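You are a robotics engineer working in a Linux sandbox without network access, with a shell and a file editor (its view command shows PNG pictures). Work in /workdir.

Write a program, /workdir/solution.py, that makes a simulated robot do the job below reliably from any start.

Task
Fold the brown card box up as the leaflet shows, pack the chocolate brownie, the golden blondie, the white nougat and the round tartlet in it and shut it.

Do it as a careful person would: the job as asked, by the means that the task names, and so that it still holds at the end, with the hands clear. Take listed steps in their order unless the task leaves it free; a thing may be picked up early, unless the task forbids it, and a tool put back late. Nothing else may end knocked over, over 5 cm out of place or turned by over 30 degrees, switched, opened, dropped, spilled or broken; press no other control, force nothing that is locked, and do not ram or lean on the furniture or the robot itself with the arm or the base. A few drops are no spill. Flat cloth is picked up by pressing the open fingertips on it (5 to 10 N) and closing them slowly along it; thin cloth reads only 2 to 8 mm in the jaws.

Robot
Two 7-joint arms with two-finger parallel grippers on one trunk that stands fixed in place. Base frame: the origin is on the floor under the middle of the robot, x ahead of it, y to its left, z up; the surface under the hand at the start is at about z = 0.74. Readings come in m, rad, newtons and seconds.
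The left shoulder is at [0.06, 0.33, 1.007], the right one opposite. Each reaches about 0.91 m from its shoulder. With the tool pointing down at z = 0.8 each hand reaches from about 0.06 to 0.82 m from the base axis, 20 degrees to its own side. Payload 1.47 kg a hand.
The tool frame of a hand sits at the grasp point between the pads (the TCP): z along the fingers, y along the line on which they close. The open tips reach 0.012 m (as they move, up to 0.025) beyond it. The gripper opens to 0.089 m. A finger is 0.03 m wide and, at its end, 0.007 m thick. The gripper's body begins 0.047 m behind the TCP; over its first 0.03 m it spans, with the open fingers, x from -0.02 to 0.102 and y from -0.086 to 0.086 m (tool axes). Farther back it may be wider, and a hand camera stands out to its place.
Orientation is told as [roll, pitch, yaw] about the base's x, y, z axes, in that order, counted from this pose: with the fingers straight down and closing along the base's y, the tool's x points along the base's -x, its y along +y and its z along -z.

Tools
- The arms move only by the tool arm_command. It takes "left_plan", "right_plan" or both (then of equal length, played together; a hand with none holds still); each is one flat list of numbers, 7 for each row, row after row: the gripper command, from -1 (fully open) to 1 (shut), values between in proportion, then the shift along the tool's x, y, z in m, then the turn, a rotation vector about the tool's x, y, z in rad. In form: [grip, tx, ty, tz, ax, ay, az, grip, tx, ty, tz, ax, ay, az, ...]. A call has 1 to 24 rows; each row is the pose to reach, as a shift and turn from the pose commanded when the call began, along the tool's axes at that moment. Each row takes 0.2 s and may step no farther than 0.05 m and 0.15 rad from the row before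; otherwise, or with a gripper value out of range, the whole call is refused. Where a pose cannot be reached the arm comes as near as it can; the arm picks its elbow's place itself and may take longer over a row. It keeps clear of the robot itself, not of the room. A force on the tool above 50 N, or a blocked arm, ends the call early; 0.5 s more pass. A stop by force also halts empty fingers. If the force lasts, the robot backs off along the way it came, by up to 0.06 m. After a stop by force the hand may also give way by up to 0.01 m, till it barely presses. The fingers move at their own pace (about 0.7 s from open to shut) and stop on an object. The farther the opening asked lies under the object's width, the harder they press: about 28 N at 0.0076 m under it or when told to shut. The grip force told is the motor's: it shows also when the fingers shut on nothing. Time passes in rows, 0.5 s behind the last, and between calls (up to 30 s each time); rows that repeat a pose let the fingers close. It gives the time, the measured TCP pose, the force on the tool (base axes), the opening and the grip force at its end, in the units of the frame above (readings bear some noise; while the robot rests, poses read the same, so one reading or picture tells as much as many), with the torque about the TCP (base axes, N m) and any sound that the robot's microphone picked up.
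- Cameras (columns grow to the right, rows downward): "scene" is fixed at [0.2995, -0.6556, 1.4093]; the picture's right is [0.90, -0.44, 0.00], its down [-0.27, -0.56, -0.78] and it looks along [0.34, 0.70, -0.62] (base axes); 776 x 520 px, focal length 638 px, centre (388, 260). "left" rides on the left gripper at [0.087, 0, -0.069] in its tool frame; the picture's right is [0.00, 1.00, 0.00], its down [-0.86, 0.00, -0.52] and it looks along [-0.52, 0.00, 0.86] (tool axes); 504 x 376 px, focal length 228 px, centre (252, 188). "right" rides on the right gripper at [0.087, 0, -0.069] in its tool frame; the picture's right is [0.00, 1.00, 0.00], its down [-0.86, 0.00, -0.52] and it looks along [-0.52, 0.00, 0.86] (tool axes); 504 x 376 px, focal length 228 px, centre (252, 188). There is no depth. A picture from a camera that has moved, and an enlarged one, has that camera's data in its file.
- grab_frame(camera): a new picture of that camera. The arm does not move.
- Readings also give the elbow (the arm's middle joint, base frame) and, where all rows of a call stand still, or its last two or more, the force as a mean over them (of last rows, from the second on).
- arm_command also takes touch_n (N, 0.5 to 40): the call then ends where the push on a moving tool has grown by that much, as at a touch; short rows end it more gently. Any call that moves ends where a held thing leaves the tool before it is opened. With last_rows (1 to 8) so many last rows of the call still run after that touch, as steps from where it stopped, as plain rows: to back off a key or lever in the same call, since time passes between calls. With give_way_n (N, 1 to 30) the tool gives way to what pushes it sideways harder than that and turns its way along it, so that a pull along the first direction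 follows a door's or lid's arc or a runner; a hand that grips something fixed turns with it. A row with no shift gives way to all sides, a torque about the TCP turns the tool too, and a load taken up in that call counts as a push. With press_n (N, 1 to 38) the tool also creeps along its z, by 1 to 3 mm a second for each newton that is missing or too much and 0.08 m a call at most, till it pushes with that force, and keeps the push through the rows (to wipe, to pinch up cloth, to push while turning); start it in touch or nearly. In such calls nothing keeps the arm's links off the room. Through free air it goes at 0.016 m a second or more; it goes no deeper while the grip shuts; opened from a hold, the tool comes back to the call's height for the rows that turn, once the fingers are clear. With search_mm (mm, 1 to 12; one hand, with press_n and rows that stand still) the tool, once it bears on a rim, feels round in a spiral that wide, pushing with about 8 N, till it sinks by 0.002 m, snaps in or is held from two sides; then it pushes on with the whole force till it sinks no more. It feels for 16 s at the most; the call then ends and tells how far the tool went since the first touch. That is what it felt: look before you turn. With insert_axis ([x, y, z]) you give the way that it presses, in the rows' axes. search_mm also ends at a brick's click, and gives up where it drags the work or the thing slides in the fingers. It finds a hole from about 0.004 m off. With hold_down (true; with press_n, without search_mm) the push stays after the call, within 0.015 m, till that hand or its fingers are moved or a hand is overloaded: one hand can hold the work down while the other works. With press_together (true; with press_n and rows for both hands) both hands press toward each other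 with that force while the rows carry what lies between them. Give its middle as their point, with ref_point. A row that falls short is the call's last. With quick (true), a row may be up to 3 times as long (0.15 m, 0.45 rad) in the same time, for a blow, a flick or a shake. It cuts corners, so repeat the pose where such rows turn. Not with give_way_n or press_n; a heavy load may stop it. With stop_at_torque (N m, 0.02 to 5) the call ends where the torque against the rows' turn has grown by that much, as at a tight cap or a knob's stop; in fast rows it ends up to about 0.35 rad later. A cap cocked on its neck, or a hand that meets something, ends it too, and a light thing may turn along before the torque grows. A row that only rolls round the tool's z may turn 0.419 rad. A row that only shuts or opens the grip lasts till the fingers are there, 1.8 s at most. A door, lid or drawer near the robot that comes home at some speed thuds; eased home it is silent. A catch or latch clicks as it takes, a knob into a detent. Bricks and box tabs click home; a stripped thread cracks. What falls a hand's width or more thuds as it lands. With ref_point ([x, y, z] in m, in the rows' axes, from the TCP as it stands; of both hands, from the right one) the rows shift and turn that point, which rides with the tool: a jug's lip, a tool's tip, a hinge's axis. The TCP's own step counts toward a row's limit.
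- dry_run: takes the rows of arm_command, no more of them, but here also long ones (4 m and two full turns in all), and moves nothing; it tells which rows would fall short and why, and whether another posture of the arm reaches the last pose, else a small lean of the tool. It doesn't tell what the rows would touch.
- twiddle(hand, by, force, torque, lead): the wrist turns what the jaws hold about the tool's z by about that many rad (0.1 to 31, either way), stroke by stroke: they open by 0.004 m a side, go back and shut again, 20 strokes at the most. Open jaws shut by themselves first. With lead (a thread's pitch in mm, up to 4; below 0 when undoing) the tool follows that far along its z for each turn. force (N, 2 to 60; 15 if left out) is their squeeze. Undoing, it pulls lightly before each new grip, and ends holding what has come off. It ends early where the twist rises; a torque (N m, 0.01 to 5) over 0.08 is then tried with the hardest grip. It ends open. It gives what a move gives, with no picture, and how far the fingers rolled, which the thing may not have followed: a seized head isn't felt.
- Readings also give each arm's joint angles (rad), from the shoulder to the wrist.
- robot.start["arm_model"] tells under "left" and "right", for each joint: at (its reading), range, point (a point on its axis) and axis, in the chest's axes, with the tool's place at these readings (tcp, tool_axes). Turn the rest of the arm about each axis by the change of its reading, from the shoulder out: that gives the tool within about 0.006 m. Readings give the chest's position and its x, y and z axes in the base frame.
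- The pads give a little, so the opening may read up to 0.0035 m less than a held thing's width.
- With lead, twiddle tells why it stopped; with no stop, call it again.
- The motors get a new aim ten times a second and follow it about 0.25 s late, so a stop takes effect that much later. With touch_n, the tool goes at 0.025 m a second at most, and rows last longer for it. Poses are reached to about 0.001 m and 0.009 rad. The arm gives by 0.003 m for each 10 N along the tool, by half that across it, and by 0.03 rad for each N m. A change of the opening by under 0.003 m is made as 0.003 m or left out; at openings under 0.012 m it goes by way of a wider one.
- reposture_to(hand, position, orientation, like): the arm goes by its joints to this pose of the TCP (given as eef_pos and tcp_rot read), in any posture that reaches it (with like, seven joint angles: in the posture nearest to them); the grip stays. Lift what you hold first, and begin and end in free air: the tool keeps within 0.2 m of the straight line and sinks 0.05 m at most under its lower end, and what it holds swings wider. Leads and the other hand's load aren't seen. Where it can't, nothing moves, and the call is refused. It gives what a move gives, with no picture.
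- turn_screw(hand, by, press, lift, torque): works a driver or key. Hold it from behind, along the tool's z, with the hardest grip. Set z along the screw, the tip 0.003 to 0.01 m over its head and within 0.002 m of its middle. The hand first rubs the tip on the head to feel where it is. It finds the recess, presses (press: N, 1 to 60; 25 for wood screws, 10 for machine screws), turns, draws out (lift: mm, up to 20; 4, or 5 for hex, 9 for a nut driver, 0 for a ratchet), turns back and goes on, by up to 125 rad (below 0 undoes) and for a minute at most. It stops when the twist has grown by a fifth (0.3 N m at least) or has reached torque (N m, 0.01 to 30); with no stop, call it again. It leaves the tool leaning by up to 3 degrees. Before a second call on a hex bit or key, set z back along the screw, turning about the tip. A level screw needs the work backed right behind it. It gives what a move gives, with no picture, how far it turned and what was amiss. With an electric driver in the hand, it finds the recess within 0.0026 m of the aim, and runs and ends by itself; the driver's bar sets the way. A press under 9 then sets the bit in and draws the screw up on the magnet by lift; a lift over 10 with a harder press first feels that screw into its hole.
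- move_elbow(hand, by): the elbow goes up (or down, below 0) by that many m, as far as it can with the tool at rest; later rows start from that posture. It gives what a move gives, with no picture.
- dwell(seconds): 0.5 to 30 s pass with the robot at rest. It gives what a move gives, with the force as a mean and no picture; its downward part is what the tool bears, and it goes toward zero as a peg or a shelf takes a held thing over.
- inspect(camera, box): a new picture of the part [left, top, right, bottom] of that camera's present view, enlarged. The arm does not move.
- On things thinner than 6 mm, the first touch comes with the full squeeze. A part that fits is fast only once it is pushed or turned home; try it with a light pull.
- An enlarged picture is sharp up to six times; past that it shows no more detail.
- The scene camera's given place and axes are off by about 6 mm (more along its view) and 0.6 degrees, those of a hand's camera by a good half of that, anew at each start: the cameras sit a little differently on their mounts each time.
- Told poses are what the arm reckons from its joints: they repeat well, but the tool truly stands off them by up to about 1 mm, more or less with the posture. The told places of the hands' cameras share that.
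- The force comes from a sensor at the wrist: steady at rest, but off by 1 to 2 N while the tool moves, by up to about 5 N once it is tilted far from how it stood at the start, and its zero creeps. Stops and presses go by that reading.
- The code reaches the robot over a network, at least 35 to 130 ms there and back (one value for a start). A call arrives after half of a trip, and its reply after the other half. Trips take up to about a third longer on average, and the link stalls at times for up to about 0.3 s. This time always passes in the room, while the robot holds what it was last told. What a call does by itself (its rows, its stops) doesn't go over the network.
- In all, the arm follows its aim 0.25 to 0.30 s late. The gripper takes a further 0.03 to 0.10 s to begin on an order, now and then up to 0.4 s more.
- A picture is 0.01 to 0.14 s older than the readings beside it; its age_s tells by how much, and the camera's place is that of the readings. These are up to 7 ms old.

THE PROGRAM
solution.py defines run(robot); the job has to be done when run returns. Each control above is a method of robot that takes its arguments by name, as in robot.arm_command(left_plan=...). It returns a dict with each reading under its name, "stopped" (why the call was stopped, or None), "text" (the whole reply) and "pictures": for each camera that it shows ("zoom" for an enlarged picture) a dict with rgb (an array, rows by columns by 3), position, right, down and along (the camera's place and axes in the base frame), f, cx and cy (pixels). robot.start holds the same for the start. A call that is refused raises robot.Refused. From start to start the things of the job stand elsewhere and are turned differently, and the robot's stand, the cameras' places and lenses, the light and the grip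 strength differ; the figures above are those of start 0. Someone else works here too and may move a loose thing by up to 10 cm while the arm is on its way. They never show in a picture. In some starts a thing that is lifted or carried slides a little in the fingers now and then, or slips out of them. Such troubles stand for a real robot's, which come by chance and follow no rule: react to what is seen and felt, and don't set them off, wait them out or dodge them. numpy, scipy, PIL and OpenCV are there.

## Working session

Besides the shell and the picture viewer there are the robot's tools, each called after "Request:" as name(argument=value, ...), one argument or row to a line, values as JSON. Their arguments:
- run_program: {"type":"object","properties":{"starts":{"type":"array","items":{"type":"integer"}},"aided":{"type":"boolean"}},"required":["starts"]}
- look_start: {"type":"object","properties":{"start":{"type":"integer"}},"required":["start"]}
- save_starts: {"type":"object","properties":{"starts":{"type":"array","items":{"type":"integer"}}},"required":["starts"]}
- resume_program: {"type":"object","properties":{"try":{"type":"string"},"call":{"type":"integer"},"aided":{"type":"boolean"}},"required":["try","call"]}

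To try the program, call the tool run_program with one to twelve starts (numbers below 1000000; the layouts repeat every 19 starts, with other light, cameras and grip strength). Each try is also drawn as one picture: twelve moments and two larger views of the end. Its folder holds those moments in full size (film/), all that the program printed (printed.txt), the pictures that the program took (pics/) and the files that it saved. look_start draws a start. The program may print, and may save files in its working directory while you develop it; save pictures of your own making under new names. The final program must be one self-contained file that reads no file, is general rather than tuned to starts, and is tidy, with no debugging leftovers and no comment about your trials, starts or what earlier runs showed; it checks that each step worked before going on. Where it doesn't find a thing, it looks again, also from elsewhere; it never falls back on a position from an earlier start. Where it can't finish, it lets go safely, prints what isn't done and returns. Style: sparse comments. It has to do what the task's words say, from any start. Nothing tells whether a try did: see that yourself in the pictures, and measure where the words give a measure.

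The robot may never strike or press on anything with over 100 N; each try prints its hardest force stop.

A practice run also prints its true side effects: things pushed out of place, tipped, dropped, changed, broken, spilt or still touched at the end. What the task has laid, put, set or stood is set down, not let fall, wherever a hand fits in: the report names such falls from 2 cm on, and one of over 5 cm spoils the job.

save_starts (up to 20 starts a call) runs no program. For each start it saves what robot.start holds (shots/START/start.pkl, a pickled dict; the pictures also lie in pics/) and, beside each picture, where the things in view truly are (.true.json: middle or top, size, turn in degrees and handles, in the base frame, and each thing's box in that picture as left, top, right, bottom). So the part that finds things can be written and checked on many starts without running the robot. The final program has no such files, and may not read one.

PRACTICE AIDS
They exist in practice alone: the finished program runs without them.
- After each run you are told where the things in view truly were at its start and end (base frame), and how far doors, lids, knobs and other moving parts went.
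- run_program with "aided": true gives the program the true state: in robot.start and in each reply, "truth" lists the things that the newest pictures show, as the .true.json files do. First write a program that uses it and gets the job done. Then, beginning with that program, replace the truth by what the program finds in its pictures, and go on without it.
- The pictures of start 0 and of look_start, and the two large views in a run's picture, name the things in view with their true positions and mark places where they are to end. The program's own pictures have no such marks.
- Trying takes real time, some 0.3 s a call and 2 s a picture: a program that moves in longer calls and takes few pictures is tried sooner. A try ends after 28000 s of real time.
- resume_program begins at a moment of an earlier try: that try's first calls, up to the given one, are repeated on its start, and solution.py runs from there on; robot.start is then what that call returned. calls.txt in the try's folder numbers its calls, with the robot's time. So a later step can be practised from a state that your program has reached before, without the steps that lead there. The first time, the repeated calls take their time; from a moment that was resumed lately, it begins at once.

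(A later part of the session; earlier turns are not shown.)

```bash
cd /workdir; sed -n 1,420p solution.py
```

```text
"""Fold the card box from its flat blank, pack the four bakes in it and shut it."""
import math
import re
from contextlib import suppress

import cv2
import numpy as np
from scipy.ndimage import maximum_filter1d
from scipy.optimize import least_squares
from scipy.spatial.transform import Rotation as Rot

X, Y, Z = np.eye(3)
TABLE = 0.74
DOWN = np.diag([-1.0, 1.0, -1.0])
OPEN = 0.0888
HALF_FINGER = 0.015
CAMERA = np.array([0.087, 0, -0.069])
HANDS = ('left', 'right')
SHOULDER = {'left': (0.06, 0.33), 'right': (0.06, -0.33)}
STAY = (None, None, None)


class Failed(Exception):
    pass


# Geometry; all angles are in degrees.

def vec(*a):
    return np.array(a, float)


def norm(a):
    return float(np.linalg.norm(a))


def sin(deg):
    return math.sin(math.radians(deg))


def cos(deg):
    return math.cos(math.radians(deg))


def rot(axis, deg):
    return Rot.from_rotvec(axis / norm(axis) * math.radians(deg)).as_matrix()


def wrap(deg, about=0.0, period=360):
    return (deg - about + period / 2) % period - period / 2 + about


def heading(v):
    return math.degrees(math.atan2(v[1], v[0]))


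def toward(deg):
    return vec(cos(deg), sin(deg), 0)


def shares(n):
    return np.arange(1, n + 1) / n


def tip_reach(w):
    """How far the fingertips stand beyond the grasp point at an opening."""
    return float(np.interp(w, [0, 0.02, 0.04, 0.05, 0.06, 0.075, OPEN],
                           [0.0245, 0.0252, 0.0245, 0.0232, 0.0215, 0.0178, 0.0130]))


def upright(camera):
    """Tool axes with the fingers down and the camera toward a heading."""
    return rot(Z, camera + 180) @ DOWN


def lean_to(direction, deg):
    """The turn that tips the hand's back from the vertical toward a level direction."""
    return rot(np.cross(Z, direction), deg)


def split(R):
    """Tool axes as a lean (rotation vector) and the heading of the camera."""
    axis = np.cross(Z, -R[:, 2])
    lean = axis / max(norm(axis), 1e-9) * math.atan2(norm(axis), -R[2, 2])
    return lean, heading(Rot.from_rotvec(-lean).apply(R[:, 0]))


class Frame:
    def __init__(self, origin, yaw):
        self.put(origin, yaw)

    def put(self, origin, yaw):
        self.o, self.yaw, self.R = np.array(origin, float), yaw, rot(Z, yaw)

    def at(self, p):
        return self.o + np.asarray(p) @ self.R.T

    def local(self, p):
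        return (p - self.o) @ self.R

    def pose(self, tip, R, w, pad=None):
        """The hand pose that puts the middle of the tips, or the pad edge of the finger toward `pad`, at `tip`."""
        p = np.asarray(tip, float) - R[:, 2] * tip_reach(w)
        if pad is not None:
            p = p - R[:, 1] * math.copysign(w / 2, R[:, 1] @ pad)
        return self.at(p), self.R @ R, w


def pinned(point, place, yaw, tip=0.0):
    """The frame that has its own `point` at `place`, tipped about its x axis."""
    F = Frame(place, yaw)
    F.R = F.R @ rot(X, tip)
    F.o = F.at(-point)
    return F


# The arms

class Rig:
    """Both arms, driven by ways: lists of (position, axes, opening) in the base frame, None for no change."""

    def __init__(self, robot):
        self.robot, self.last, self.clicks = robot, robot.start, 0
        self.cmd = {h: [*self.pose(h), self.width(h)] for h in HANDS}
        self.mount = {h: np.zeros(6) for h in HANDS}

    def note(self, reply):
        self.last = reply
        self.clicks += sum(line.count('click') for line in reply['text'].splitlines() if line.startswith('heard'))

    def pose(self, h):
        return np.array(self.last[h + '_eef_pos']), Rot.from_euler('xyz', self.last[h + '_tcp_rot']).as_matrix() @ DOWN

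    def force(self, h):
        return np.array(self.last[h + '_ft_force'])

    def width(self, h):
        return self.last[h + '_grip_width']

    def squeeze(self, h):
        return self.last[h + '_grip_force']

    def holds(self, h):
        for _ in range(2):
            if self.squeeze(h) < 0.7:
                self.wait(0.5)
        return self.squeeze(h) >= 0.7

    def sync(self, h):
        self.cmd[h][:2] = self.pose(h)

    def rows(self, h, way, step):
        p, R, w = self.cmd[h]
        out = []
        for q, S, v in way:
            q, S, v = p if q is None else q, R if S is None else S, w if v is None else v
            turn = Rot.from_matrix(R.T @ S).as_rotvec()
            for t in shares(max(1, math.ceil(max(norm(q - p) / step, norm(turn) / 0.14) - 1e-6))):
                out.append((p + (q - p) * t, R @ Rot.from_rotvec(turn * t).as_matrix(), w + (v - w) * t))
            p, R, w = q, S, v
        return out

    def plan(self, h, rows):
        p, R, _ = self.cmd[h]
        return [float(x) for q, S, w in rows
                for x in (np.clip(1 - 2 * w / OPEN, -1, 1), *(R.T @ (q - p)), *Rot.from_matrix(R.T @ S).as_rotvec())]

    def go(self, ways, step=0.04, holding=None, **options):
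        """Play the ways of one or both hands; true if a touch that was asked for ended them."""
        for _ in range(60):
            if holding and not self.holds(holding):
                raise Failed('a thing has slipped out of the fingers')
            plans = {h: self.rows(h, way, step) for h, way in ways.items()}
            wide = any(np.trace(self.cmd[h][1].T @ row[1]) < -0.7 for h in plans for row in plans[h][:24])
            n = min(max(map(len, plans.values())), 18 if wide else 24)
            part = {h: (rows + rows[-1:] * n)[:n] for h, rows in plans.items()}
            self.note(self.robot.arm_command(**{h + '_plan': self.plan(h, rows) for h, rows in part.items()}, **options))
            text, why, short = self.last['text'], self.last['stopped'], 0
            row = re.search(r'row (\d+)', why or '')
            n = min(n, int(row.group(1))) if row else n
            for h, rows in part.items():
                self.cmd[h] = list(rows[n - 1])
                if why or h + ' hand out of reach' in text:
                    self.sync(h)
                    short = max(short, norm(self.cmd[h][0] - rows[-1][0]))
            # A stop also ends the push of a hand that was holding the work down.
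            relaxed = {h: [tuple(self.cmd[h])] for h in HANDS
                       if why and h not in ways and norm(self.cmd[h][0] - self.pose(h)[0]) > 0.003}
            for h in relaxed:
                self.sync(h)
            if why and 'left the tool' not in why:
                if 'touch_n' in options:
                    return True
                raise Failed('a hand has run into something')
            if not why and all(len(rows) <= n for rows in plans.values()):
                if short > 0.012:
                    raise Failed('an arm does not reach')
                return False
            ways = {**relaxed, **{h: rows[n:] or rows[-1:] for h, rows in plans.items()}}
        raise Failed('a move does not come to its end')

    def move(self, h, *way, **options):
        return self.go({h: way}, **options)

    def shift(self, h, d, **options):
        return self.move(h, (self.cmd[h][0] + d, None, None), **options)

    def swing(self, h, goal):
        """A straight way to a pose, rolling the way round that the wrist has room for."""
        (p, R, w), (q, S, v) = self.cmd[h], goal
        (lean0, turn0), (lean1, turn1) = split(R), split(S)
        roll = math.degrees(self.last[h + '_joint angles'][6]) * (1 if h == 'left' else -1)
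        turn0 = wrap(turn0, heading(p[:2] - SHOULDER[h]) + roll)
        turn1 = wrap(turn1, heading(q[:2] - SHOULDER[h]))
        return [(p + (q - p) * t, Rot.from_rotvec(lean0 + (lean1 - lean0) * t).as_matrix() @ upright(turn0 + (turn1 - turn0) * t),
                 w + (v - w) * t) for t in shares(max(1, math.ceil(abs(turn1 - turn0) / 40)))]

    def travel(self, **goals):
        self.go({h: self.swing(h, goal) + [STAY] for h, goal in goals.items()})
        for h in goals:
            self.sync(h)

    def settle(self, **goals):
        """Travel through free air and take up the easy posture, out of which the arms wind themselves as they work."""
        self.rise()
        with suppress(Failed):
            self.travel(**goals)
        for h, (p, R, _) in goals.items():
            with suppress(self.robot.Refused):
                self.reposture(h, p, R)

    def rise(self, height=0.2):
        low = [h for h in HANDS if self.pose(h)[0][2] < TABLE + height - 0.01]
        if low:
            with suppress(Failed):
                self.go({h: [(vec(*self.pose(h)[0][:2], TABLE + height), None, None)] for h in low}, step=0.025)

    def back_off(self, h):
        """Let go and draw the hand back along its fingers."""
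        self.sync(h)
        p, R, _ = self.cmd[h]
        with suppress(Failed, self.robot.Refused):
            self.move(h, (None, None, min(OPEN, self.width(h) + 0.015)), STAY, STAY, (p - R[:, 2] * 0.06, None, None), step=0.015)

    def withdraw(self):
        for h in HANDS:
            self.back_off(h)
        self.rise()

    def stiffly(self, **goals):
        """Go to poses under load, making up for what the arms give."""
        self.go({h: [goal, STAY] for h, goal in goals.items()}, step=0.006)
        self.go({h: [(2 * p - self.pose(h)[0], None, None)] for h, (p, _, _) in goals.items()}, step=0.006)

    def give(self, h, force):
        """How far the command has to lead the hand for it to push with `force`."""
        r = self.cmd[h][0] - (*SHOULDER[h], 1.007)
        along = r * (r @ force) / (r @ r)
        return 0.00035 * along + 0.0021 * (r @ r) * (force - along)

    def bear(self, h, force, zero, within=2.0):
        """With the hand in touch, bring its push to `force`; gives the push reached."""
        for _ in range(6):
            missing = force - (zero - self.force(h))
            if norm(missing) < within:
                break
            self.shift(h, 0.9 * self.give(h, missing), step=0.006)
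        return zero - self.force(h)

    def wait(self, seconds):
        self.note(self.robot.dwell(seconds=seconds))

    def reposture(self, h, p, R):
        self.last = self.robot.reposture_to(hand=h, position=list(map(float, p)), like=[-0.5, 0.5, 0.8, 1.6, -0.4, 1.3, 0.0],
                                            orientation=Rot.from_matrix(R @ DOWN).as_euler('xyz').tolist())
        self.sync(h)

    def picture(self, h, box):
        if box:
            return self.robot.inspect(camera=h, box=box)['pictures']['zoom']
        return self.robot.grab_frame(camera=h)['pictures'][h]

    def look(self, h, box=None, masked=True):
        return View(self.picture(h, box), self.mount[h], self.width(h) if masked else None)


def looking(target, camera, height, lean=0.0, w=OPEN):
    """A hand pose whose camera stands `height` over `target` and shows it clear of the fingers."""
    R = lean_to(-toward(camera), lean) @ upright(camera)
    return target + height * (Z + toward(camera) * sin(16 - lean)) - R @ CAMERA, R, w


# The blank, in the frame of its base: x to the right, y toward the lid.

HALF_X, HALF_Y, EAR_Y, WALL, RIM, CARD = 0.0865, 0.0765, 0.0732, 0.045, 0.0068, 0.003
INNER, LID, LID_X, FLAP = 0.0455, 0.1433, 0.0822, 0.037
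MIDDLE = vec(0, 0.06, 0)
TOE = vec(0, -HALF_Y - CARD / 2, 0)
OUTLINE = np.array([(s * x, y, 0) for s in (-1, 1)
                    for x, y in ((0.08, -0.176), (0.132, -0.131), (0.132, 0.126), (0.12, 0.24), (0.065, 0.302))])

# How a line looks: the contrast of a dark line, of a cut edge's dots or, below 0, of a change of shade
SCORE, CUT, CORNER = 0.04, 0.1, -0.08

# name: parent, middle of the crease, way out from it, length, half width
PANELS = {'front': (None, (0, -HALF_Y), -Y, WALL, 0.083),
          'rim': ('front', (0, -HALF_Y - WALL), -Y, RIM, 0.083),
          'inner': ('rim', (0, -HALF_Y - WALL - RIM), -Y, INNER, 0.08),
          'back': (None, (0, HALF_Y), Y, WALL, 0.083),
          'lid': ('back', (0, HALF_Y + WALL), Y, LID, LID_X),
          'tuck': ('lid', (0, HALF_Y + WALL + LID), Y, FLAP, 0.076),
          **{('side', s): (None, (s * HALF_X, 0), s * X, WALL, 0.074) for s in (-1, 1)},
          **{('wing', s): ('lid', (s * LID_X, 0.2), s * X, FLAP, 0.055) for s in (-1, 1)},
          **{('ear', s, e): (('side', s), (s * (HALF_X + WALL / 2), e * EAR_Y), e * Y, 0.055, 0.02)
             for s in (-1, 1) for e in (-1, 1)}}


def unfold(folds):
    """Each panel's crease middle, way out, way along the crease and inward normal."""
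    moved, out = {None: (np.eye(3), np.zeros(3))}, {}
    for name, (parent, middle, way, _, _) in PANELS.items():
        (R, t), hinge, axis = moved[parent], vec(*middle, CARD / 2), np.cross(way, Z)
        S = R @ rot(axis, folds.get(name, 0))
        moved[name] = S, R @ hinge + t - S @ hinge
        out[name] = R @ hinge + t, S @ way, S @ axis, S @ Z
    return out


def strokes(middle, along, half, look):
    n = max(1, round(half / 0.009))
    return [np.r_[middle + along * half * u, along, look] for u in (2 * np.arange(n) + 1) / n - 1]


def edge_lines(folds, name):
    """Strokes on the cut edge that is on top of a side wall or an ear, else on the outside of a panel's crease."""
    panels, (parent, _, _, length, half) = unfold(folds), PANELS[name]
    hinge, way, along, normal = panels[name]
    if name[0] == 'side':
        return strokes(hinge + way * (length - 0.0005), along, half, CUT)
    if name[0] == 'ear':
        return strokes(hinge + way * 0.022 + panels[parent][1] * 0.0201, way, 0.014, CUT) * 2
    corner = normal + (panels[parent][3] if parent else Z)
    return strokes(hinge - corner / norm(corner) * 0.0018, along, half - 0.004, CORNER)


def box_lines(folds):
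    """Short strokes (place, direction, look) on the parts whose place is certain."""
    out = []
    for name, (hinge, _, along, normal) in unfold(folds).items():
        if not folds.get(name) and normal[2] > 0.99 and name not in ('rim', 'inner'):
            line = strokes(hinge + normal * CARD / 2, along, PANELS[name][4] - 0.003, SCORE)
            out += [s for s in line if name != 'front' or not 0.022 < abs(s[0]) < 0.068]
    raised = [name for name in folds if name[0] in ('side', 'ear') and folds[name] > 70]
    if 'front' in folds:
        raised += ['front', 'rim', 'inner'] + ['back', 'lid', 'tuck'] * ('lid' in folds)
    out += [line for name in raised for line in edge_lines(folds, name)]
    return np.array(out)


def unhidden(lines, folds, eye):
    """Which strokes no raised panel hides from a point."""
    P, seen = lines[:, :3], np.ones(len(lines), bool)
    for name, (hinge, way, along, normal) in unfold(folds).items():
        if hinge[2] + way[2] * 0.01 > CARD:
            t = (hinge - P) @ normal / ((eye - P) @ normal)
            hit = P + t[:, None] * (eye - P) - hinge
            u, v = hit @ way, hit @ along
            seen &= ~((t > 0) & (t < 1) & (u > -0.001) & (u < PANELS[name][3] - 0.001) & (np.abs(v) < PANELS[name][4]))
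    return seen


# Seeing

FINE = 0.0004


class View:
    def __init__(self, picture, mount=np.zeros(6), opening=None):
        self.f, self.middle = picture['f'], vec(picture['cx'], picture['cy']) - 0.5
        self.told = np.array(picture['position']), np.column_stack([picture[k] for k in ('right', 'down', 'along')])
        self.remount(mount)
        self.colour = np.log(np.asarray(picture['rgb'], 'f4') + 10)
        if opening is not None:
            self.colour[self.fingers(opening)] = np.nan
        self.grey = self.colour.mean(2)

    def remount(self, mount):
        p, R = self.told
        self.p, self.R = p + R @ mount[:3], R @ Rot.from_rotvec(mount[3:]).as_matrix()

    def fingers(self, w):
        mask, axes = np.zeros(self.colour.shape[:2], 'u1'), np.array([(0, 1, 0), (-0.857, 0, -0.515), (-0.515, 0, 0.857)])
        for s in (-1, 1):
            corners = [(x, s * (w / 2 + y), tip_reach(w) + z) for x in (-0.02, 0.02)
                       for y, z in ((-0.004, 0.003), (0.011, 0.003), (0.026, -0.046), (-0.004, -0.075), (0.06, -0.075))]
            q = (corners - CAMERA) @ axes.T
            cv2.fillConvexPoly(mask, cv2.convexHull((q[:, :2] / q[:, 2:] * self.f + self.middle).astype('i4')), 1)
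        mask[round(self.middle[1] + 0.715 * self.f):] = 1
        return mask > 0

    def pixel(self, P):
        q = (P - self.p) @ self.R
        return q[..., :2] / np.maximum(q[..., 2:], 1e-3) * self.f + self.middle

    def around(self, P):
        """The part of the picture to enlarge for a closer look at a point."""
        size = vec(*self.grey.shape[::-1])
        middle = np.clip(self.pixel(P), 0.28 * size, 0.72 * size)
        return [round(x) for x in (*(middle - 0.28 * size), *(middle + 0.28 * size))]

    def ray(self, uv):
        return np.concatenate([(uv - self.middle) / self.f, np.ones_like(uv[..., :1])], -1) @ self.R.T

    def sample(self, image, P):
        """The image's values at points of the room; NaN where it does not show them."""
        uv = np.clip(self.pixel(P), -9, 9999).astype('f4')
        values = cv2.remap(image, uv.reshape(len(uv), -1, 2), None, cv2.INTER_LINEAR, borderValue=(np.nan,) * 3)
        return values.reshape(uv.shape[:-1] + image.shape[2:])
```

Request:
run_program(
  starts=[100,101,102,103,104,105,106,107,108,109,110,111],
  aided=false,
)

```text
start 100: the program ran to its end; ended at 785 s after 460 calls; force stops 0; side effects: none; picture: runs/074_start100/film.png
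truly, at the start (base frame, m): brown card box middle [0.587, -0.106, 0.741], turned 179.0 degrees; chocolate brownie middle [0.61, 0.195, 0.76], turned 34.0 degrees; brown card box inside top [0.587, -0.107, 0.743], turned 179.0 degrees; golden blondie middle [0.688, 0.24, 0.76], turned 24.0 degrees; white nougat middle [0.565, 0.273, 0.76], turned 27.0 degrees; round tartlet middle [0.642, 0.318, 0.76], turned 30.0 degrees; brown card box right side middle [0.477, -0.104, 0.741], turned to 0.0 degrees (shut 90.0, open 0.0); brown card box right back ear middle [0.477, -0.203, 0.741], turned to 0.0 degrees (shut 90.0, open 0.0); brown card box right front ear middle [0.479, -0.003, 0.741], turned to -0.0 degrees (shut 90.0, open 0.0); brown card box front wall middle [0.588, -0.006, 0.741], turned to -0.0 degrees (shut 90.0, open 0.0); brown card box back wall middle [0.585, -0.205, 0.741], turned to -0.0 degrees (shut 90.0, open 0.0); brown card box wall top middle [0.588, 0.019, 0.741], turned to -0.0 degrees (shut 90.0, open 0.0); brown card box inner wall middle [0.588, 0.045, 0.741], turned to 0.0 degrees (shut 90.0, open 0.0); brown card box right lid wing middle [0.485, -0.301, 0.741], turned to 0.0 degrees (shut 90.0, open 0.0); brown card box left side middle [0.696, -0.107, 0.741], turned to 0.0 degrees (shut 90.0, open 0.0); brown card box lid middle [0.584, -0.299, 0.741], turned to 0.0 degrees (shut 90.0, open 0.0)
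truly, at the end (base frame, m): brown card box inside top [0.473, -0.164, 0.743], turned -104.0 degrees; brown card box right side middle [0.449, -0.247, 0.764], turned to 89.7 degrees (shut 90.0, open 0.0); brown card box right lid wing middle [0.453, -0.244, 0.766], turned to 87.6 degrees (shut 90.0, open 0.0); square board middle [0.626, 0.256, 0.745], turned 30.0 degrees; brown card box right back ear middle [0.524, -0.24, 0.764], turned to 95.8 degrees (shut 90.0, open 0.0); brown card box right front ear middle [0.385, -0.201, 0.764], turned to 89.6 degrees (shut 90.0, open 0.0); brown card box left side middle [0.493, -0.079, 0.764], turned to 89.7 degrees (shut 90.0, open 0.0); brown card box lid middle [0.476, -0.165, 0.783], turned to 92.2 degrees (shut 90.0, open 0.0); brown card box left lid wing middle [0.494, -0.084, 0.766], turned to 87.6 degrees (shut 90.0, open 0.0); brown card box wall top middle [0.4, -0.145, 0.787], turned to 85.2 degrees (shut 90.0, open 0.0); brown card box back wall middle [0.545, -0.182, 0.764], turned to 90.4 degrees (shut 90.0, open 0.0); brown card box inner wall middle [0.403, -0.146, 0.765], turned to 93.9 degrees (shut 90.0, open 0.0); brown card box lid flap middle [0.407, -0.147, 0.762], turned to 88.1 degrees (shut 90.0, open 0.0); brown card box front wall middle [0.397, -0.144, 0.764], turned to 89.4 degrees (shut 90.0, open 0.0)
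truly, parts that move: brown card box right side turns from 90 (shut) to 0 (open) degrees: 0 at the start, 0 to 142.1 on the way, 89.7 at the end; brown card box right back ear turns from 90 (shut) to 0 (open) degrees: 0 at the start, -16.8 to 161.9 on the way, 95.8 at the end; brown card box right front ear turns from 90 (shut) to 0 (open) degrees: -0 at the start, -16.9 to 147.2 on the way, 89.6 at the end; brown card box front wall turns from 90 (shut) to 0 (open) degrees: -0 at the start, -0.1 to 91.3 on the way, 89.4 at the end; brown card box back wall turns from 90 (shut) to 0 (open) degrees: -0 at the start, -2.1 to 90.7 on the way, 90.4 at the end; brown card box wall top turns from 90 (shut) to 0 (open) degrees: -0 at the start, -0.1 to 89.9 on the way, 85.2 at the end; brown card box inner wall turns from 90 (shut) to 0 (open) degrees: 0 at the start, 0 to 123.8 on the way, 93.9 at the end; brown card box right lid wing turns from 90 (shut) to 0 (open) degrees: 0 at the start, 0 to 99.5 on the way, 87.6 at the end
The box is folded, packed and shut.

start 101: the program ran to its end; ended at 839 s after 480 calls; force stops 0; side effects: none; picture: runs/074_start101/film.png
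truly, at the start (base frame, m): brown card box middle [0.559, -0.205, 0.741], turned 149.0 degrees; chocolate brownie middle [0.738, 0.231, 0.76], turned 142.0 degrees; brown card box inside top [0.558, -0.206, 0.743], turned 149.0 degrees; golden blondie middle [0.672, 0.292, 0.76], turned 132.0 degrees; white nougat middle [0.678, 0.165, 0.76], turned 135.0 degrees; round tartlet middle [0.611, 0.225, 0.76], turned 138.0 degrees; brown card box right side middle [0.465, -0.149, 0.741], turned to 0.0 degrees (shut 90.0, open 0.0); brown card box right back ear middle [0.415, -0.233, 0.741], turned to 0.0 degrees (shut 90.0, open 0.0); brown card box right front ear middle [0.518, -0.061, 0.741], turned to -0.0 degrees (shut 90.0, open 0.0); brown card box right lid wing middle [0.373, -0.322, 0.741], turned to 0.0 degrees (shut 90.0, open 0.0); brown card box back wall middle [0.508, -0.29, 0.741], turned to -0.0 degrees (shut 90.0, open 0.0); brown card box front wall middle [0.61, -0.12, 0.741], turned to -0.0 degrees (shut 90.0, open 0.0); brown card box wall top middle [0.623, -0.097, 0.741], turned to -0.0 degrees (shut 90.0, open 0.0); square board middle [0.675, 0.228, 0.745], turned 138.0 degrees; brown card box inner wall middle [0.637, -0.076, 0.741], turned to 0.0 degrees (shut 90.0, open 0.0); brown card box lid middle [0.46, -0.371, 0.741], turned to -0.0 degrees (shut 90.0, open 0.0)
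truly, at the end (base frame, m): brown card box inside top [0.478, -0.165, 0.743], turned -105.0 degrees; brown card box right side middle [0.454, -0.248, 0.764], turned to 89.7 degrees (shut 90.0, open 0.0); brown card box right lid wing middle [0.458, -0.245, 0.766], turned to 87.6 degrees (shut 90.0, open 0.0); brown card box right back ear middle [0.529, -0.241, 0.764], turned to 95.7 degrees (shut 90.0, open 0.0); square board middle [0.675, 0.228, 0.745], turned 138.0 degrees; brown card box right front ear middle [0.391, -0.202, 0.764], turned to 89.6 degrees (shut 90.0, open 0.0); brown card box lid middle [0.481, -0.165, 0.783], turned to 92.2 degrees (shut 90.0, open 0.0); brown card box left side middle [0.498, -0.08, 0.764], turned to 89.6 degrees (shut 90.0, open 0.0); brown card box left lid wing middle [0.5, -0.085, 0.766], turned to 87.6 degrees (shut 90.0, open 0.0); brown card box wall top middle [0.405, -0.146, 0.787], turned to 89.0 degrees (shut 90.0, open 0.0); brown card box back wall middle [0.55, -0.183, 0.764], turned to 90.5 degrees (shut 90.0, open 0.0); brown card box inner wall middle [0.409, -0.147, 0.764], turned to 90.1 degrees (shut 90.0, open 0.0); brown card box lid flap middle [0.412, -0.147, 0.762], turned to 88.1 degrees (shut 90.0, open 0.0); brown card box front wall middle [0.402, -0.145, 0.764], turned to 89.3 degrees (shut 90.0, open 0.0)
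truly, parts that move: brown card box right side turns from 90 (shut) to 0 (open) degrees: 0 at the start, 0 to 139 on the way, 89.7 at the end; brown card box right back ear turns from 90 (shut) to 0 (open) degrees: 0 at the start, -9.6 to 163.2 on the way, 95.7 at the end; brown card box right front ear turns from 90 (shut) to 0 (open) degrees: -0 at the start, -9.6 to 148.5 on the way, 89.6 at the end; brown card box right lid wing turns from 90 (shut) to 0 (open) degrees: 0 at the start, 0 to 97.1 on the way, 87.6 at the end; brown card box back wall turns from 90 (shut) to 0 (open) degrees: -0 at the start, -2.1 to 90.7 on the way, 90.5 at the end; brown card box front wall turns from 90 (shut) to 0 (open) degrees: -0 at the start, -0.1 to 92 on the way, 89.3 at the end; brown card box wall top turns from 90 (shut) to 0 (open) degrees: -0 at the start, -0.1 to 93.8 on the way, 89 at the end; brown card box inner wall turns from 90 (shut) to 0 (open) degrees: 0 at the start, 0 to 125.2 on the way, 90.1 at the end
The box is folded, packed and shut.

start 102: the program ran to its end; ended at 807 s after 451 calls; force stops 0; side effects: none; picture: runs/074_start102/film.png
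truly, at the start (base frame, m): brown card box middle [0.46, -0.278, 0.741], turned 177.0 degrees; chocolate brownie middle [0.597, 0.132, 0.76], turned 130.0 degrees; brown card box inside top [0.46, -0.279, 0.743], turned 177.0 degrees; golden blondie middle [0.544, 0.205, 0.76], turned 120.0 degrees; white nougat middle [0.525, 0.079, 0.76], turned 123.0 degrees; round tartlet middle [0.472, 0.152, 0.76], turned 126.0 degrees; square board middle [0.534, 0.142, 0.745], turned 126.0 degrees; brown card box right front ear middle [0.357, -0.17, 0.741], turned to -0.0 degrees (shut 90.0, open 0.0); brown card box right side middle [0.351, -0.271, 0.741], turned to 0.0 degrees (shut 90.0, open 0.0); brown card box front wall middle [0.466, -0.179, 0.741], turned to -0.0 degrees (shut 90.0, open 0.0); brown card box wall top middle [0.468, -0.153, 0.741], turned to -0.0 degrees (shut 90.0, open 0.0); brown card box inner wall middle [0.469, -0.127, 0.741], turned to 0.0 degrees (shut 90.0, open 0.0); brown card box right back ear middle [0.345, -0.37, 0.741], turned to 0.0 degrees (shut 90.0, open 0.0); brown card box back wall middle [0.454, -0.377, 0.741], turned to -0.0 degrees (shut 90.0, open 0.0); brown card box left front ear middle [0.575, -0.183, 0.741], turned to -0.0 degrees (shut 90.0, open 0.0); brown card box left side middle [0.569, -0.284, 0.741], turned to 0.0 degrees (shut 90.0, open 0.0)
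truly, at the end (base frame, m): brown card box inside top [0.47, -0.165, 0.743], turned -105.0 degrees; square board middle [0.534, 0.142, 0.745], turned 126.0 degrees; brown card box right side middle [0.447, -0.248, 0.764], turned to 89.7 degrees (shut 90.0, open 0.0); brown card box right lid wing middle [0.451, -0.246, 0.766], turned to 87.6 degrees (shut 90.0, open 0.0); brown card box right back ear middle [0.522, -0.242, 0.764], turned to 94.1 degrees (shut 90.0, open 0.0); brown card box right front ear middle [0.383, -0.202, 0.764], turned to 89.6 degrees (shut 90.0, open 0.0); brown card box lid middle [0.474, -0.166, 0.783], turned to 93.8 degrees (shut 90.0, open 0.0); brown card box left side middle [0.49, -0.081, 0.764], turned to 89.7 degrees (shut 90.0, open 0.0); brown card box left lid wing middle [0.493, -0.086, 0.766], turned to 87.6 degrees (shut 90.0, open 0.0); brown card box wall top middle [0.397, -0.146, 0.787], turned to 89.2 degrees (shut 90.0, open 0.0); brown card box back wall middle [0.543, -0.184, 0.764], turned to 88.8 degrees (shut 90.0, open 0.0); brown card box inner wall middle [0.401, -0.147, 0.764], turned to 89.9 degrees (shut 90.0, open 0.0); brown card box lid flap middle [0.405, -0.148, 0.762], turned to 86.1 degrees (shut 90.0, open 0.0); brown card box front wall middle [0.394, -0.145, 0.764], turned to 89.3 degrees (shut 90.0, open 0.0)
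truly, parts that move: brown card box right front ear turns from 90 (shut) to 0 (open) degrees: -0 at the start, -18.8 to 148.6 on the way, 89.6 at the end; brown card box right side turns from 90 (shut) to 0 (open) degrees: 0 at the start, 0 to 142.8 on the way, 89.7 at the end; brown card box front wall turns from 90 (shut) to 0 (open) degrees: -0 at the start, -0.1 to 91.1 on the way, 89.3 at the end; brown card box wall top turns from 90 (shut) to 0 (open) degrees: -0 at the start, -0 to 93.6 on the way, 89.2 at the end; brown card box inner wall turns from 90 (shut) to 0 (open) degrees: 0 at the start, 0 to 124.7 on the way, 89.9 at the end; brown card box right back ear turns from 90 (shut) to 0 (open) degrees: 0 at the start, -18.8 to 160.6 on the way, 94.1 at the end; brown card box back wall turns from 90 (shut) to 0 (open) degrees: -0 at the start, -2.1 to 90.7 on the way, 88.8 at the end; brown card box left front ear turns from 90 (shut) to 0 (open) degrees: -0 at the start, -11 to 148.8 on the way, 89.6 at the end
The box is folded, packed and shut.

start 103: the program ran to its end; ended at 783 s after 443 calls; force stops 0; side effects: none; picture: runs/074_start103/film.png
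truly, at the start (base frame, m): brown card box middle [0.484, -0.279, 0.741], turned -8.0 degrees; chocolate brownie middle [0.554, 0.122, 0.76], turned 57.0 degrees; brown card box inside top [0.484, -0.277, 0.743], turned -8.0 degrees; golden blondie middle [0.609, 0.193, 0.76], turned 47.0 degrees; white nougat middle [0.483, 0.176, 0.76], turned 50.0 degrees; round tartlet middle [0.537, 0.248, 0.76], turned 53.0 degrees; brown card box left back ear middle [0.389, -0.166, 0.741], turned to 0.0 degrees (shut 90.0, open 0.0); brown card box back wall middle [0.497, -0.18, 0.741], turned to -0.0 degrees (shut 90.0, open 0.0); brown card box left side middle [0.376, -0.264, 0.741], turned to 0.0 degrees (shut 90.0, open 0.0); brown card box left lid wing middle [0.412, -0.071, 0.741], turned to 0.0 degrees (shut 90.0, open 0.0); square board middle [0.546, 0.185, 0.745], turned 53.0 degrees; brown card box lid middle [0.51, -0.087, 0.741], turned to 0.0 degrees (shut 90.0, open 0.0); brown card box left front ear middle [0.362, -0.365, 0.741], turned to -0.0 degrees (shut 90.0, open 0.0); brown card box right back ear middle [0.605, -0.195, 0.741], turned to 0.0 degrees (shut 90.0, open 0.0); brown card box front wall middle [0.471, -0.377, 0.741], turned to -0.0 degrees (shut 90.0, open 0.0); brown card box right side middle [0.592, -0.293, 0.741], turned to 0.0 degrees (shut 90.0, open 0.0)
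truly, at the end (base frame, m): brown card box inside top [0.473, -0.165, 0.743], turned -105.0 degrees; square board middle [0.546, 0.185, 0.745], turned 53.0 degrees; brown card box right side middle [0.448, -0.248, 0.764], turned to 89.7 degrees (shut 90.0, open 0.0); brown card box right lid wing middle [0.452, -0.245, 0.766], turned to 87.6 degrees (shut 90.0, open 0.0); brown card box right back ear middle [0.523, -0.242, 0.764], turned to 95.3 degrees (shut 90.0, open 0.0); brown card box right front ear middle [0.385, -0.201, 0.764], turned to 89.6 degrees (shut 90.0, open 0.0); brown card box lid middle [0.476, -0.166, 0.783], turned to 93.0 degrees (shut 90.0, open 0.0); brown card box left side middle [0.494, -0.081, 0.764], turned to 89.7 degrees (shut 90.0, open 0.0); brown card box left lid wing middle [0.496, -0.085, 0.766], turned to 87.6 degrees (shut 90.0, open 0.0); brown card box wall top middle [0.4, -0.145, 0.787], turned to 86.3 degrees (shut 90.0, open 0.0); brown card box back wall middle [0.545, -0.184, 0.764], turned to 89.7 degrees (shut 90.0, open 0.0); brown card box inner wall middle [0.404, -0.146, 0.765], turned to 92.8 degrees (shut 90.0, open 0.0); brown card box lid flap middle [0.407, -0.147, 0.762], turned to 87.2 degrees (shut 90.0, open 0.0); brown card box front wall middle [0.397, -0.144, 0.764], turned to 89.4 degrees (shut 90.0, open 0.0)
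truly, parts that move: brown card box left back ear turns from 90 (shut) to 0 (open) degrees: 0 at the start, -10.9 to 161.6 on the way, 95.2 at the end; brown card box back wall turns from 90 (shut) to 0 (open) degrees: -0 at the start, -2.1 to 90.7 on the way, 89.7 at the end; brown card box left side turns from 90 (shut) to 0 (open) degrees: 0 at the start, 0 to 139.6 on the way, 89.7 at the end; brown card box left lid wing turns from 90 (shut) to 0 (open) degrees: 0 at the start, 0 to 98.1 on the way, 87.6 at the end; brown card box lid turns from 90 (shut) to 0 (open) degrees: 0 at the start, -2.2 to 93 on the way, 93 at the end; brown card box left front ear turns from 90 (shut) to 0 (open) degrees: -0 at the start, -10.9 to 148.3 on the way, 89.6 at the end; brown card box right back ear turns from 90 (shut) to 0 (open) degrees: 0 at the start, -17.2 to 161.5 on the way, 95.3 at the end; brown card box front wall turns from 90 (shut) to 0 (open) degrees: -0 at the start, -0.1 to 91.7 on the way, 89.4 at the end
The box is folded, packed and shut.

start 104: the program ran to its end; ended at 818 s after 448 calls; force stops 0; side effects: none; picture: runs/074_start104/film.png
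truly, at the start (base frame, m): brown card box middle [0.422, -0.155, 0.741], turned 172.0 degrees; chocolate brownie middle [0.443, 0.319, 0.76], turned -129.0 degrees; brown card box inside top [0.421, -0.157, 0.743], turned 172.0 degrees; golden blondie middle [0.381, 0.253, 0.76], turned -139.0 degrees; white nougat middle [0.508, 0.257, 0.76], turned -136.0 degrees; round tartlet middle [0.447, 0.191, 0.76], turned -133.0 degrees; brown card box inner wall middle [0.442, -0.006, 0.741], turned to 0.0 degrees (shut 90.0, open 0.0); brown card box wall top middle [0.438, -0.031, 0.741], turned to -0.0 degrees (shut 90.0, open 0.0); brown card box front wall middle [0.435, -0.057, 0.741], turned to -0.0 degrees (shut 90.0, open 0.0); brown card box left front ear middle [0.543, -0.069, 0.741], turned to -0.0 degrees (shut 90.0, open 0.0); brown card box right front ear middle [0.327, -0.04, 0.741], turned to -0.0 degrees (shut 90.0, open 0.0); brown card box left side middle [0.53, -0.17, 0.741], turned to 0.0 degrees (shut 90.0, open 0.0); brown card box right side middle [0.313, -0.141, 0.741], turned to 0.0 degrees (shut 90.0, open 0.0); square board middle [0.445, 0.255, 0.745], turned -133.0 degrees; brown card box back wall middle [0.408, -0.254, 0.741], turned to -0.0 degrees (shut 90.0, open 0.0); brown card box left back ear middle [0.516, -0.268, 0.741], turned to 0.0 degrees (shut 90.0, open 0.0)
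truly, at the end (base frame, m): brown card box inside top [0.435, -0.164, 0.743], turned -104.0 degrees; square board middle [0.445, 0.255, 0.745], turned -133.0 degrees; brown card box right side middle [0.412, -0.248, 0.764], turned to 89.7 degrees (shut 90.0, open 0.0); brown card box right lid wing middle [0.416, -0.245, 0.766], turned to 87.6 degrees (shut 90.0, open 0.0); brown card box right back ear middle [0.487, -0.241, 0.764], turned to 94.3 degrees (shut 90.0, open 0.0); brown card box right front ear middle [0.348, -0.202, 0.764], turned to 89.6 degrees (shut 90.0, open 0.0); brown card box lid middle [0.439, -0.165, 0.783], turned to 93.1 degrees (shut 90.0, open 0.0); brown card box left side middle [0.455, -0.08, 0.764], turned to 89.7 degrees (shut 90.0, open 0.0); brown card box left lid wing middle [0.458, -0.085, 0.766], turned to 87.6 degrees (shut 90.0, open 0.0); brown card box back wall middle [0.508, -0.183, 0.764], turned to 89.5 degrees (shut 90.0, open 0.0); brown card box wall top middle [0.363, -0.146, 0.787], turned to 89.1 degrees (shut 90.0, open 0.0); brown card box inner wall middle [0.366, -0.147, 0.764], turned to 90.0 degrees (shut 90.0, open 0.0); brown card box lid flap middle [0.37, -0.148, 0.762], turned to 86.9 degrees (shut 90.0, open 0.0); brown card box front wall middle [0.359, -0.145, 0.764], turned to 89.3 degrees (shut 90.0, open 0.0)
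truly, parts that move: brown card box inner wall turns from 90 (shut) to 0 (open) degrees: 0 at the start, 0 to 125.8 on the way, 90 at the end; brown card box wall top turns from 90 (shut) to 0 (open) degrees: -0 at the start, -0.1 to 93.8 on the way, 89.1 at the end; brown card box front wall turns from 90 (shut) to 0 (open) degrees: -0 at the start, -0.1 to 91.1 on the way, 89.3 at the end; brown card box left front ear turns from 90 (shut) to 0 (open) degrees: -0 at the start, -9.5 to 147.9 on the way, 89.6 at the end; brown card box right front ear turns from 90 (shut) to 0 (open) degrees: -0 at the start, -19.9 to 148.2 on the way, 89.6 at the end; brown card box left side turns from 90 (shut) to 0 (open) degrees: 0 at the start, 0 to 139 on the way, 89.7 at the end; brown card box right side turns from 90 (shut) to 0 (open) degrees: 0 at the start, 0 to 143.2 on the way, 89.7 at the end; brown card box back wall turns from 90 (shut) to 0 (open) degrees: -0 at the start, -2.1 to 90.7 on the way, 89.5 at the end
The box is folded, packed and shut.

start 105: the program ran to its end; ended at 826 s after 481 calls; force stops 0; side effects: none; picture: runs/074_start105/film.png
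truly, at the start (base frame, m): brown card box middle [0.623, -0.272, 0.741], turned -155.0 degrees; chocolate brownie middle [0.675, 0.223, 0.76], turned 173.0 degrees; brown card box inside top [0.624, -0.273, 0.743], turned -155.0 degrees; golden blondie middle [0.587, 0.24, 0.76], turned 163.0 degrees; white nougat middle [0.659, 0.135, 0.76], turned 166.0 degrees; round tartlet middle [0.57, 0.151, 0.76], turned 169.0 degrees; square board middle [0.623, 0.187, 0.745], turned 169.0 degrees; brown card box right front ear middle [0.482, -0.225, 0.741], turned to -0.0 degrees (shut 90.0, open 0.0); brown card box inner wall middle [0.56, -0.135, 0.741], turned to 0.0 degrees (shut 90.0, open 0.0); brown card box wall top middle [0.571, -0.158, 0.741], turned to -0.0 degrees (shut 90.0, open 0.0); brown card box front wall middle [0.582, -0.181, 0.741], turned to -0.0 degrees (shut 90.0, open 0.0); brown card box right side middle [0.524, -0.317, 0.741], turned to 0.0 degrees (shut 90.0, open 0.0)
truly, at the end (base frame, m): brown card box middle [0.502, -0.165, 0.741], turned -106.0 degrees; brown card box inside top [0.504, -0.165, 0.743], turned -106.0 degrees; square board middle [0.623, 0.187, 0.745], turned 169.0 degrees; brown card box right side middle [0.478, -0.248, 0.764], turned to 89.8 degrees (shut 90.0, open 0.0); brown card box right lid wing middle [0.483, -0.245, 0.766], turned to 87.6 degrees (shut 90.0, open 0.0); brown card box right back ear middle [0.553, -0.243, 0.764], turned to 95.7 degrees (shut 90.0, open 0.0); brown card box right front ear middle [0.416, -0.2, 0.764], turned to 89.6 degrees (shut 90.0, open 0.0); brown card box lid middle [0.508, -0.166, 0.783], turned to 93.4 degrees (shut 90.0, open 0.0); brown card box left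 side middle [0.526, -0.081, 0.764], turned to 89.6 degrees (shut 90.0, open 0.0); brown card box left lid wing middle [0.529, -0.086, 0.766], turned to 87.6 degrees (shut 90.0, open 0.0); brown card box wall top middle [0.432, -0.144, 0.787], turned to 89.2 degrees (shut 90.0, open 0.0); brown card box inner wall middle [0.435, -0.145, 0.764], turned to 89.9 degrees (shut 90.0, open 0.0); brown card box back wall middle [0.576, -0.186, 0.764], turned to 89.2 degrees (shut 90.0, open 0.0); brown card box lid flap middle [0.439, -0.146, 0.762], turned to 86.6 degrees (shut 90.0, open 0.0); brown card box front wall middle [0.429, -0.143, 0.764], turned to 89.3 degrees (shut 90.0, open 0.0)
truly, parts that move: brown card box right front ear turns from 90 (shut) to 0 (open) degrees: -0 at the start, -12 to 149 on the way, 89.6 at the end; brown card box inner wall turns from 90 (shut) to 0 (open) degrees: 0 at the start, 0 to 123.8 on the way, 89.9 at the end; brown card box wall top turns from 90 (shut) to 0 (open) degrees: -0 at the start, -0 to 93.7 on the way, 89.2 at the end; brown card box front wall turns from 90 (shut) to 0 (open) degrees: -0 at the start, -0.1 to 92.2 on the way, 89.3 at the end; brown card box right side turns from 90 (shut) to 0 (open) degrees: 0 at the start, 0 to 140.2 on the way, 89.8 at the end; brown card box right back ear turns from 90 (shut) to 0 (open) degrees: 0 at the start, -12 to 162.8 on the way, 95.7 at the end; brown card box back wall turns from 90 (shut) to 0 (open) degrees: -0 at the start, -2.1 to 90.6 on the way, 89.2 at the end; brown card box right lid wing turns from 90 (shut) to 0 (open) degrees: 0 at the start, 0 to 97.8 on the way, 87.6 at the end
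The box is folded, packed and shut.

start 106: the program ran to its end; ended at 707 s after 396 calls; force stops 0; side effects: none; picture: runs/074_start106/film.png
truly, at the start (base frame, m): brown card box middle [0.436, -0.214, 0.741], turned -126.0 degrees; chocolate brownie middle [0.378, 0.179, 0.76], turned -58.0 degrees; brown card box inside top [0.438, -0.215, 0.743], turned -126.0 degrees; golden blondie middle [0.42, 0.099, 0.76], turned -68.0 degrees; white nougat middle [0.457, 0.221, 0.76], turned -65.0 degrees; round tartlet middle [0.499, 0.142, 0.76], turned -62.0 degrees; square board middle [0.439, 0.16, 0.745], turned -62.0 degrees; brown card box front wall middle [0.356, -0.156, 0.741], turned to -0.0 degrees (shut 90.0, open 0.0); brown card box wall top middle [0.335, -0.141, 0.741], turned to -0.0 degrees (shut 90.0, open 0.0); brown card box left side middle [0.501, -0.126, 0.741], turned to 0.0 degrees (shut 90.0, open 0.0); brown card box left front ear middle [0.418, -0.066, 0.741], turned to -0.0 degrees (shut 90.0, open 0.0); brown card box right side middle [0.372, -0.303, 0.741], turned to 0.0 degrees (shut 90.0, open 0.0); brown card box inner wall middle [0.315, -0.126, 0.741], turned to 0.0 degrees (shut 90.0, open 0.0); brown card box back wall middle [0.516, -0.273, 0.741], turned to -0.0 degrees (shut 90.0, open 0.0); brown card box right front ear middle [0.29, -0.243, 0.741], turned to -0.0 degrees (shut 90.0, open 0.0); brown card box left back ear middle [0.58, -0.185, 0.741], turned to 0.0 degrees (shut 90.0, open 0.0)
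truly, at the end (base frame, m): brown card box inside top [0.417, -0.168, 0.743], turned -105.0 degrees; square board middle [0.439, 0.16, 0.745], turned -62.0 degrees; brown card box right side middle [0.393, -0.252, 0.764], turned to 89.8 degrees (shut 90.0, open 0.0); brown card box right lid wing middle [0.397, -0.249, 0.766], turned to 87.6 degrees (shut 90.0, open 0.0); brown card box right back ear middle [0.468, -0.246, 0.764], turned to 94.6 degrees (shut 90.0, open 0.0); brown card box right front ear middle [0.329, -0.205, 0.764], turned to 89.6 degrees (shut 90.0, open 0.0); brown card box lid middle [0.421, -0.17, 0.783], turned to 94.0 degrees (shut 90.0, open 0.0); brown card box back wall middle [0.489, -0.188, 0.764], turned to 88.6 degrees (shut 90.0, open 0.0); brown card box left side middle [0.437, -0.084, 0.764], turned to 89.6 degrees (shut 90.0, open 0.0); brown card box left lid wing middle [0.44, -0.089, 0.766], turned to 87.6 degrees (shut 90.0, open 0.0); brown card box wall top middle [0.344, -0.149, 0.787], turned to 89.8 degrees (shut 90.0, open 0.0); brown card box inner wall middle [0.348, -0.15, 0.764], turned to 89.3 degrees (shut 90.0, open 0.0); brown card box lid flap middle [0.352, -0.151, 0.762], turned to 85.9 degrees (shut 90.0, open 0.0); brown card box front wall middle [0.341, -0.148, 0.764], turned to 89.3 degrees (shut 90.0, open 0.0)
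truly, parts that move: brown card box front wall turns from 90 (shut) to 0 (open) degrees: -0 at the start, -0.1 to 90.8 on the way, 89.3 at the end; brown card box wall top turns from 90 (shut) to 0 (open) degrees: -0 at the start, -0 to 93.8 on the way, 89.8 at the end; brown card box left side turns from 90 (shut) to 0 (open) degrees: 0 at the start, 0 to 139.7 on the way, 89.6 at the end; brown card box left front ear turns from 90 (shut) to 0 (open) degrees: -0 at the start, -11.1 to 149 on the way, 89.6 at the end; brown card box right side turns from 90 (shut) to 0 (open) degrees: 0 at the start, 0 to 143.8 on the way, 89.8 at the end; brown card box inner wall turns from 90 (shut) to 0 (open) degrees: 0 at the start, 0 to 125.1 on the way, 89.3 at the end; brown card box back wall turns from 90 (shut) to 0 (open) degrees: -0 at the start, -1.1 to 90.6 on the way, 88.6 at the end; brown card box right front ear turns from 90 (shut) to 0 (open) degrees: -0 at the start, -21.5 to 148.7 on the way, 89.6 at the end
The box is folded, packed and shut.

start 107: the program ran to its end; ended at 792 s after 444 calls; force stops 0; side effects: none; picture: runs/074_start107/film.png
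truly, at the start (base frame, m): brown card box middle [0.554, -0.183, 0.741], turned -101.0 degrees; chocolate brownie middle [0.554, 0.062, 0.76], turned -14.0 degrees; brown card box inside top [0.556, -0.184, 0.743], turned -101.0 degrees; golden blondie middle [0.64, 0.035, 0.76], turned -24.0 degrees; white nougat middle [0.582, 0.148, 0.76], turned -21.0 degrees; round tartlet middle [0.668, 0.12, 0.76], turned -18.0 degrees; square board middle [0.611, 0.091, 0.745], turned -18.0 degrees; brown card box right front ear middle [0.433, -0.271, 0.741], turned to -0.0 degrees (shut 90.0, open 0.0); brown card box inner wall middle [0.406, -0.155, 0.741], turned to 0.0 degrees (shut 90.0, open 0.0); brown card box wall top middle [0.431, -0.16, 0.741], turned to -0.0 degrees (shut 90.0, open 0.0); brown card box front wall middle [0.456, -0.165, 0.741], turned to -0.0 degrees (shut 90.0, open 0.0); brown card box right side middle [0.533, -0.291, 0.741], turned to 0.0 degrees (shut 90.0, open 0.0); brown card box left front ear middle [0.475, -0.057, 0.741], turned to -0.0 degrees (shut 90.0, open 0.0); brown card box left side middle [0.575, -0.076, 0.741], turned to 0.0 degrees (shut 90.0, open 0.0); brown card box left back ear middle [0.671, -0.095, 0.741], turned to 0.0 degrees (shut 90.0, open 0.0); brown card box right back ear middle [0.63, -0.309, 0.741], turned to 0.0 degrees (shut 90.0, open 0.0)
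truly, at the end (base frame, m): brown card box inside top [0.473, -0.188, 0.743], turned -104.0 degrees; brown card box right side middle [0.45, -0.272, 0.764], turned to 89.7 degrees (shut 90.0, open 0.0); brown card box right lid wing middle [0.453, -0.268, 0.766], turned to 87.6 degrees (shut 90.0, open 0.0); brown card box right back ear middle [0.525, -0.265, 0.764], turned to 95.8 degrees (shut 90.0, open 0.0); square board middle [0.611, 0.091, 0.745], turned -18.0 degrees; brown card box right front ear middle [0.386, -0.226, 0.764], turned to 89.6 degrees (shut 90.0, open 0.0); brown card box lid middle [0.476, -0.189, 0.783], turned to 92.3 degrees (shut 90.0, open 0.0); brown card box wall top middle [0.4, -0.17, 0.787], turned to 84.4 degrees (shut 90.0, open 0.0); brown card box back wall middle [0.545, -0.207, 0.764], turned to 90.3 degrees (shut 90.0, open 0.0); brown card box inner wall middle [0.404, -0.17, 0.765], turned to 94.6 degrees (shut 90.0, open 0.0); brown card box lid flap middle [0.407, -0.171, 0.762], turned to 88.0 degrees (shut 90.0, open 0.0); brown card box front wall middle [0.397, -0.169, 0.764], turned to 89.4 degrees (shut 90.0, open 0.0); brown card box left side middle [0.493, -0.104, 0.764], turned to 89.6 degrees (shut 90.0, open 0.0); brown card box left lid wing middle [0.494, -0.108, 0.766], turned to 87.6 degrees (shut 90.0, open 0.0)
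truly, parts that move: brown card box right front ear turns from 90 (shut) to 0 (open) degrees: -0 at the start, -15.5 to 148.2 on the way, 89.6 at the end; brown card box inner wall turns from 90 (shut) to 0 (open) degrees: 0 at the start, 0 to 123.9 on the way, 94.6 at the end; brown card box wall top turns from 90 (shut) to 0 (open) degrees: -0 at the start, -0 to 88.6 on the way, 84.4 at the end; brown card box front wall turns from 90 (shut) to 0 (open) degrees: -0 at the start, -0.1 to 92.3 on the way, 89.4 at the end; brown card box right side turns from 90 (shut) to 0 (open) degrees: 0 at the start, 0 to 141.7 on the way, 89.7 at the end; brown card box left front ear turns from 90 (shut) to 0 (open) degrees: -0 at the start, -12.2 to 148.2 on the way, 89.6 at the end; brown card box left side turns from 90 (shut) to 0 (open) degrees: 0 at the start, 0 to 140.2 on the way, 89.6 at the end; brown card box left back ear turns from 90 (shut) to 0 (open) degrees: 0 at the start, -12.1 to 160.8 on the way, 94.8 at the end
The box is folded, packed and shut.

start 108: the program ran to its end; ended at 749 s after 425 calls; force stops 0; side effects: none; picture: runs/074_start108/film.png
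truly, at the start (base frame, m): brown card box middle [0.437, -0.13, 0.741], turned -73.0 degrees; chocolate brownie middle [0.457, 0.206, 0.76], turned -108.0 degrees; brown card box inside top [0.439, -0.129, 0.743], turned -73.0 degrees; golden blondie middle [0.423, 0.123, 0.76], turned -118.0 degrees; white nougat middle [0.54, 0.172, 0.76], turned -115.0 degrees; round tartlet middle [0.506, 0.089, 0.76], turned -112.0 degrees; brown card box right side middle [0.468, -0.234, 0.741], turned to 0.0 degrees (shut 90.0, open 0.0); brown card box front wall middle [0.342, -0.158, 0.741], turned to -0.0 degrees (shut 90.0, open 0.0); brown card box back wall middle [0.532, -0.102, 0.741], turned to -0.0 degrees (shut 90.0, open 0.0); brown card box wall top middle [0.317, -0.165, 0.741], turned to -0.0 degrees (shut 90.0, open 0.0); brown card box right front ear middle [0.371, -0.263, 0.741], turned to -0.0 degrees (shut 90.0, open 0.0); square board middle [0.481, 0.147, 0.745], turned -112.0 degrees; brown card box left side middle [0.406, -0.025, 0.741], turned to 0.0 degrees (shut 90.0, open 0.0); brown card box right back ear middle [0.563, -0.206, 0.741], turned to 0.0 degrees (shut 90.0, open 0.0); brown card box inner wall middle [0.293, -0.173, 0.741], turned to 0.0 degrees (shut 90.0, open 0.0); brown card box left front ear middle [0.309, -0.054, 0.741], turned to -0.0 degrees (shut 90.0, open 0.0)
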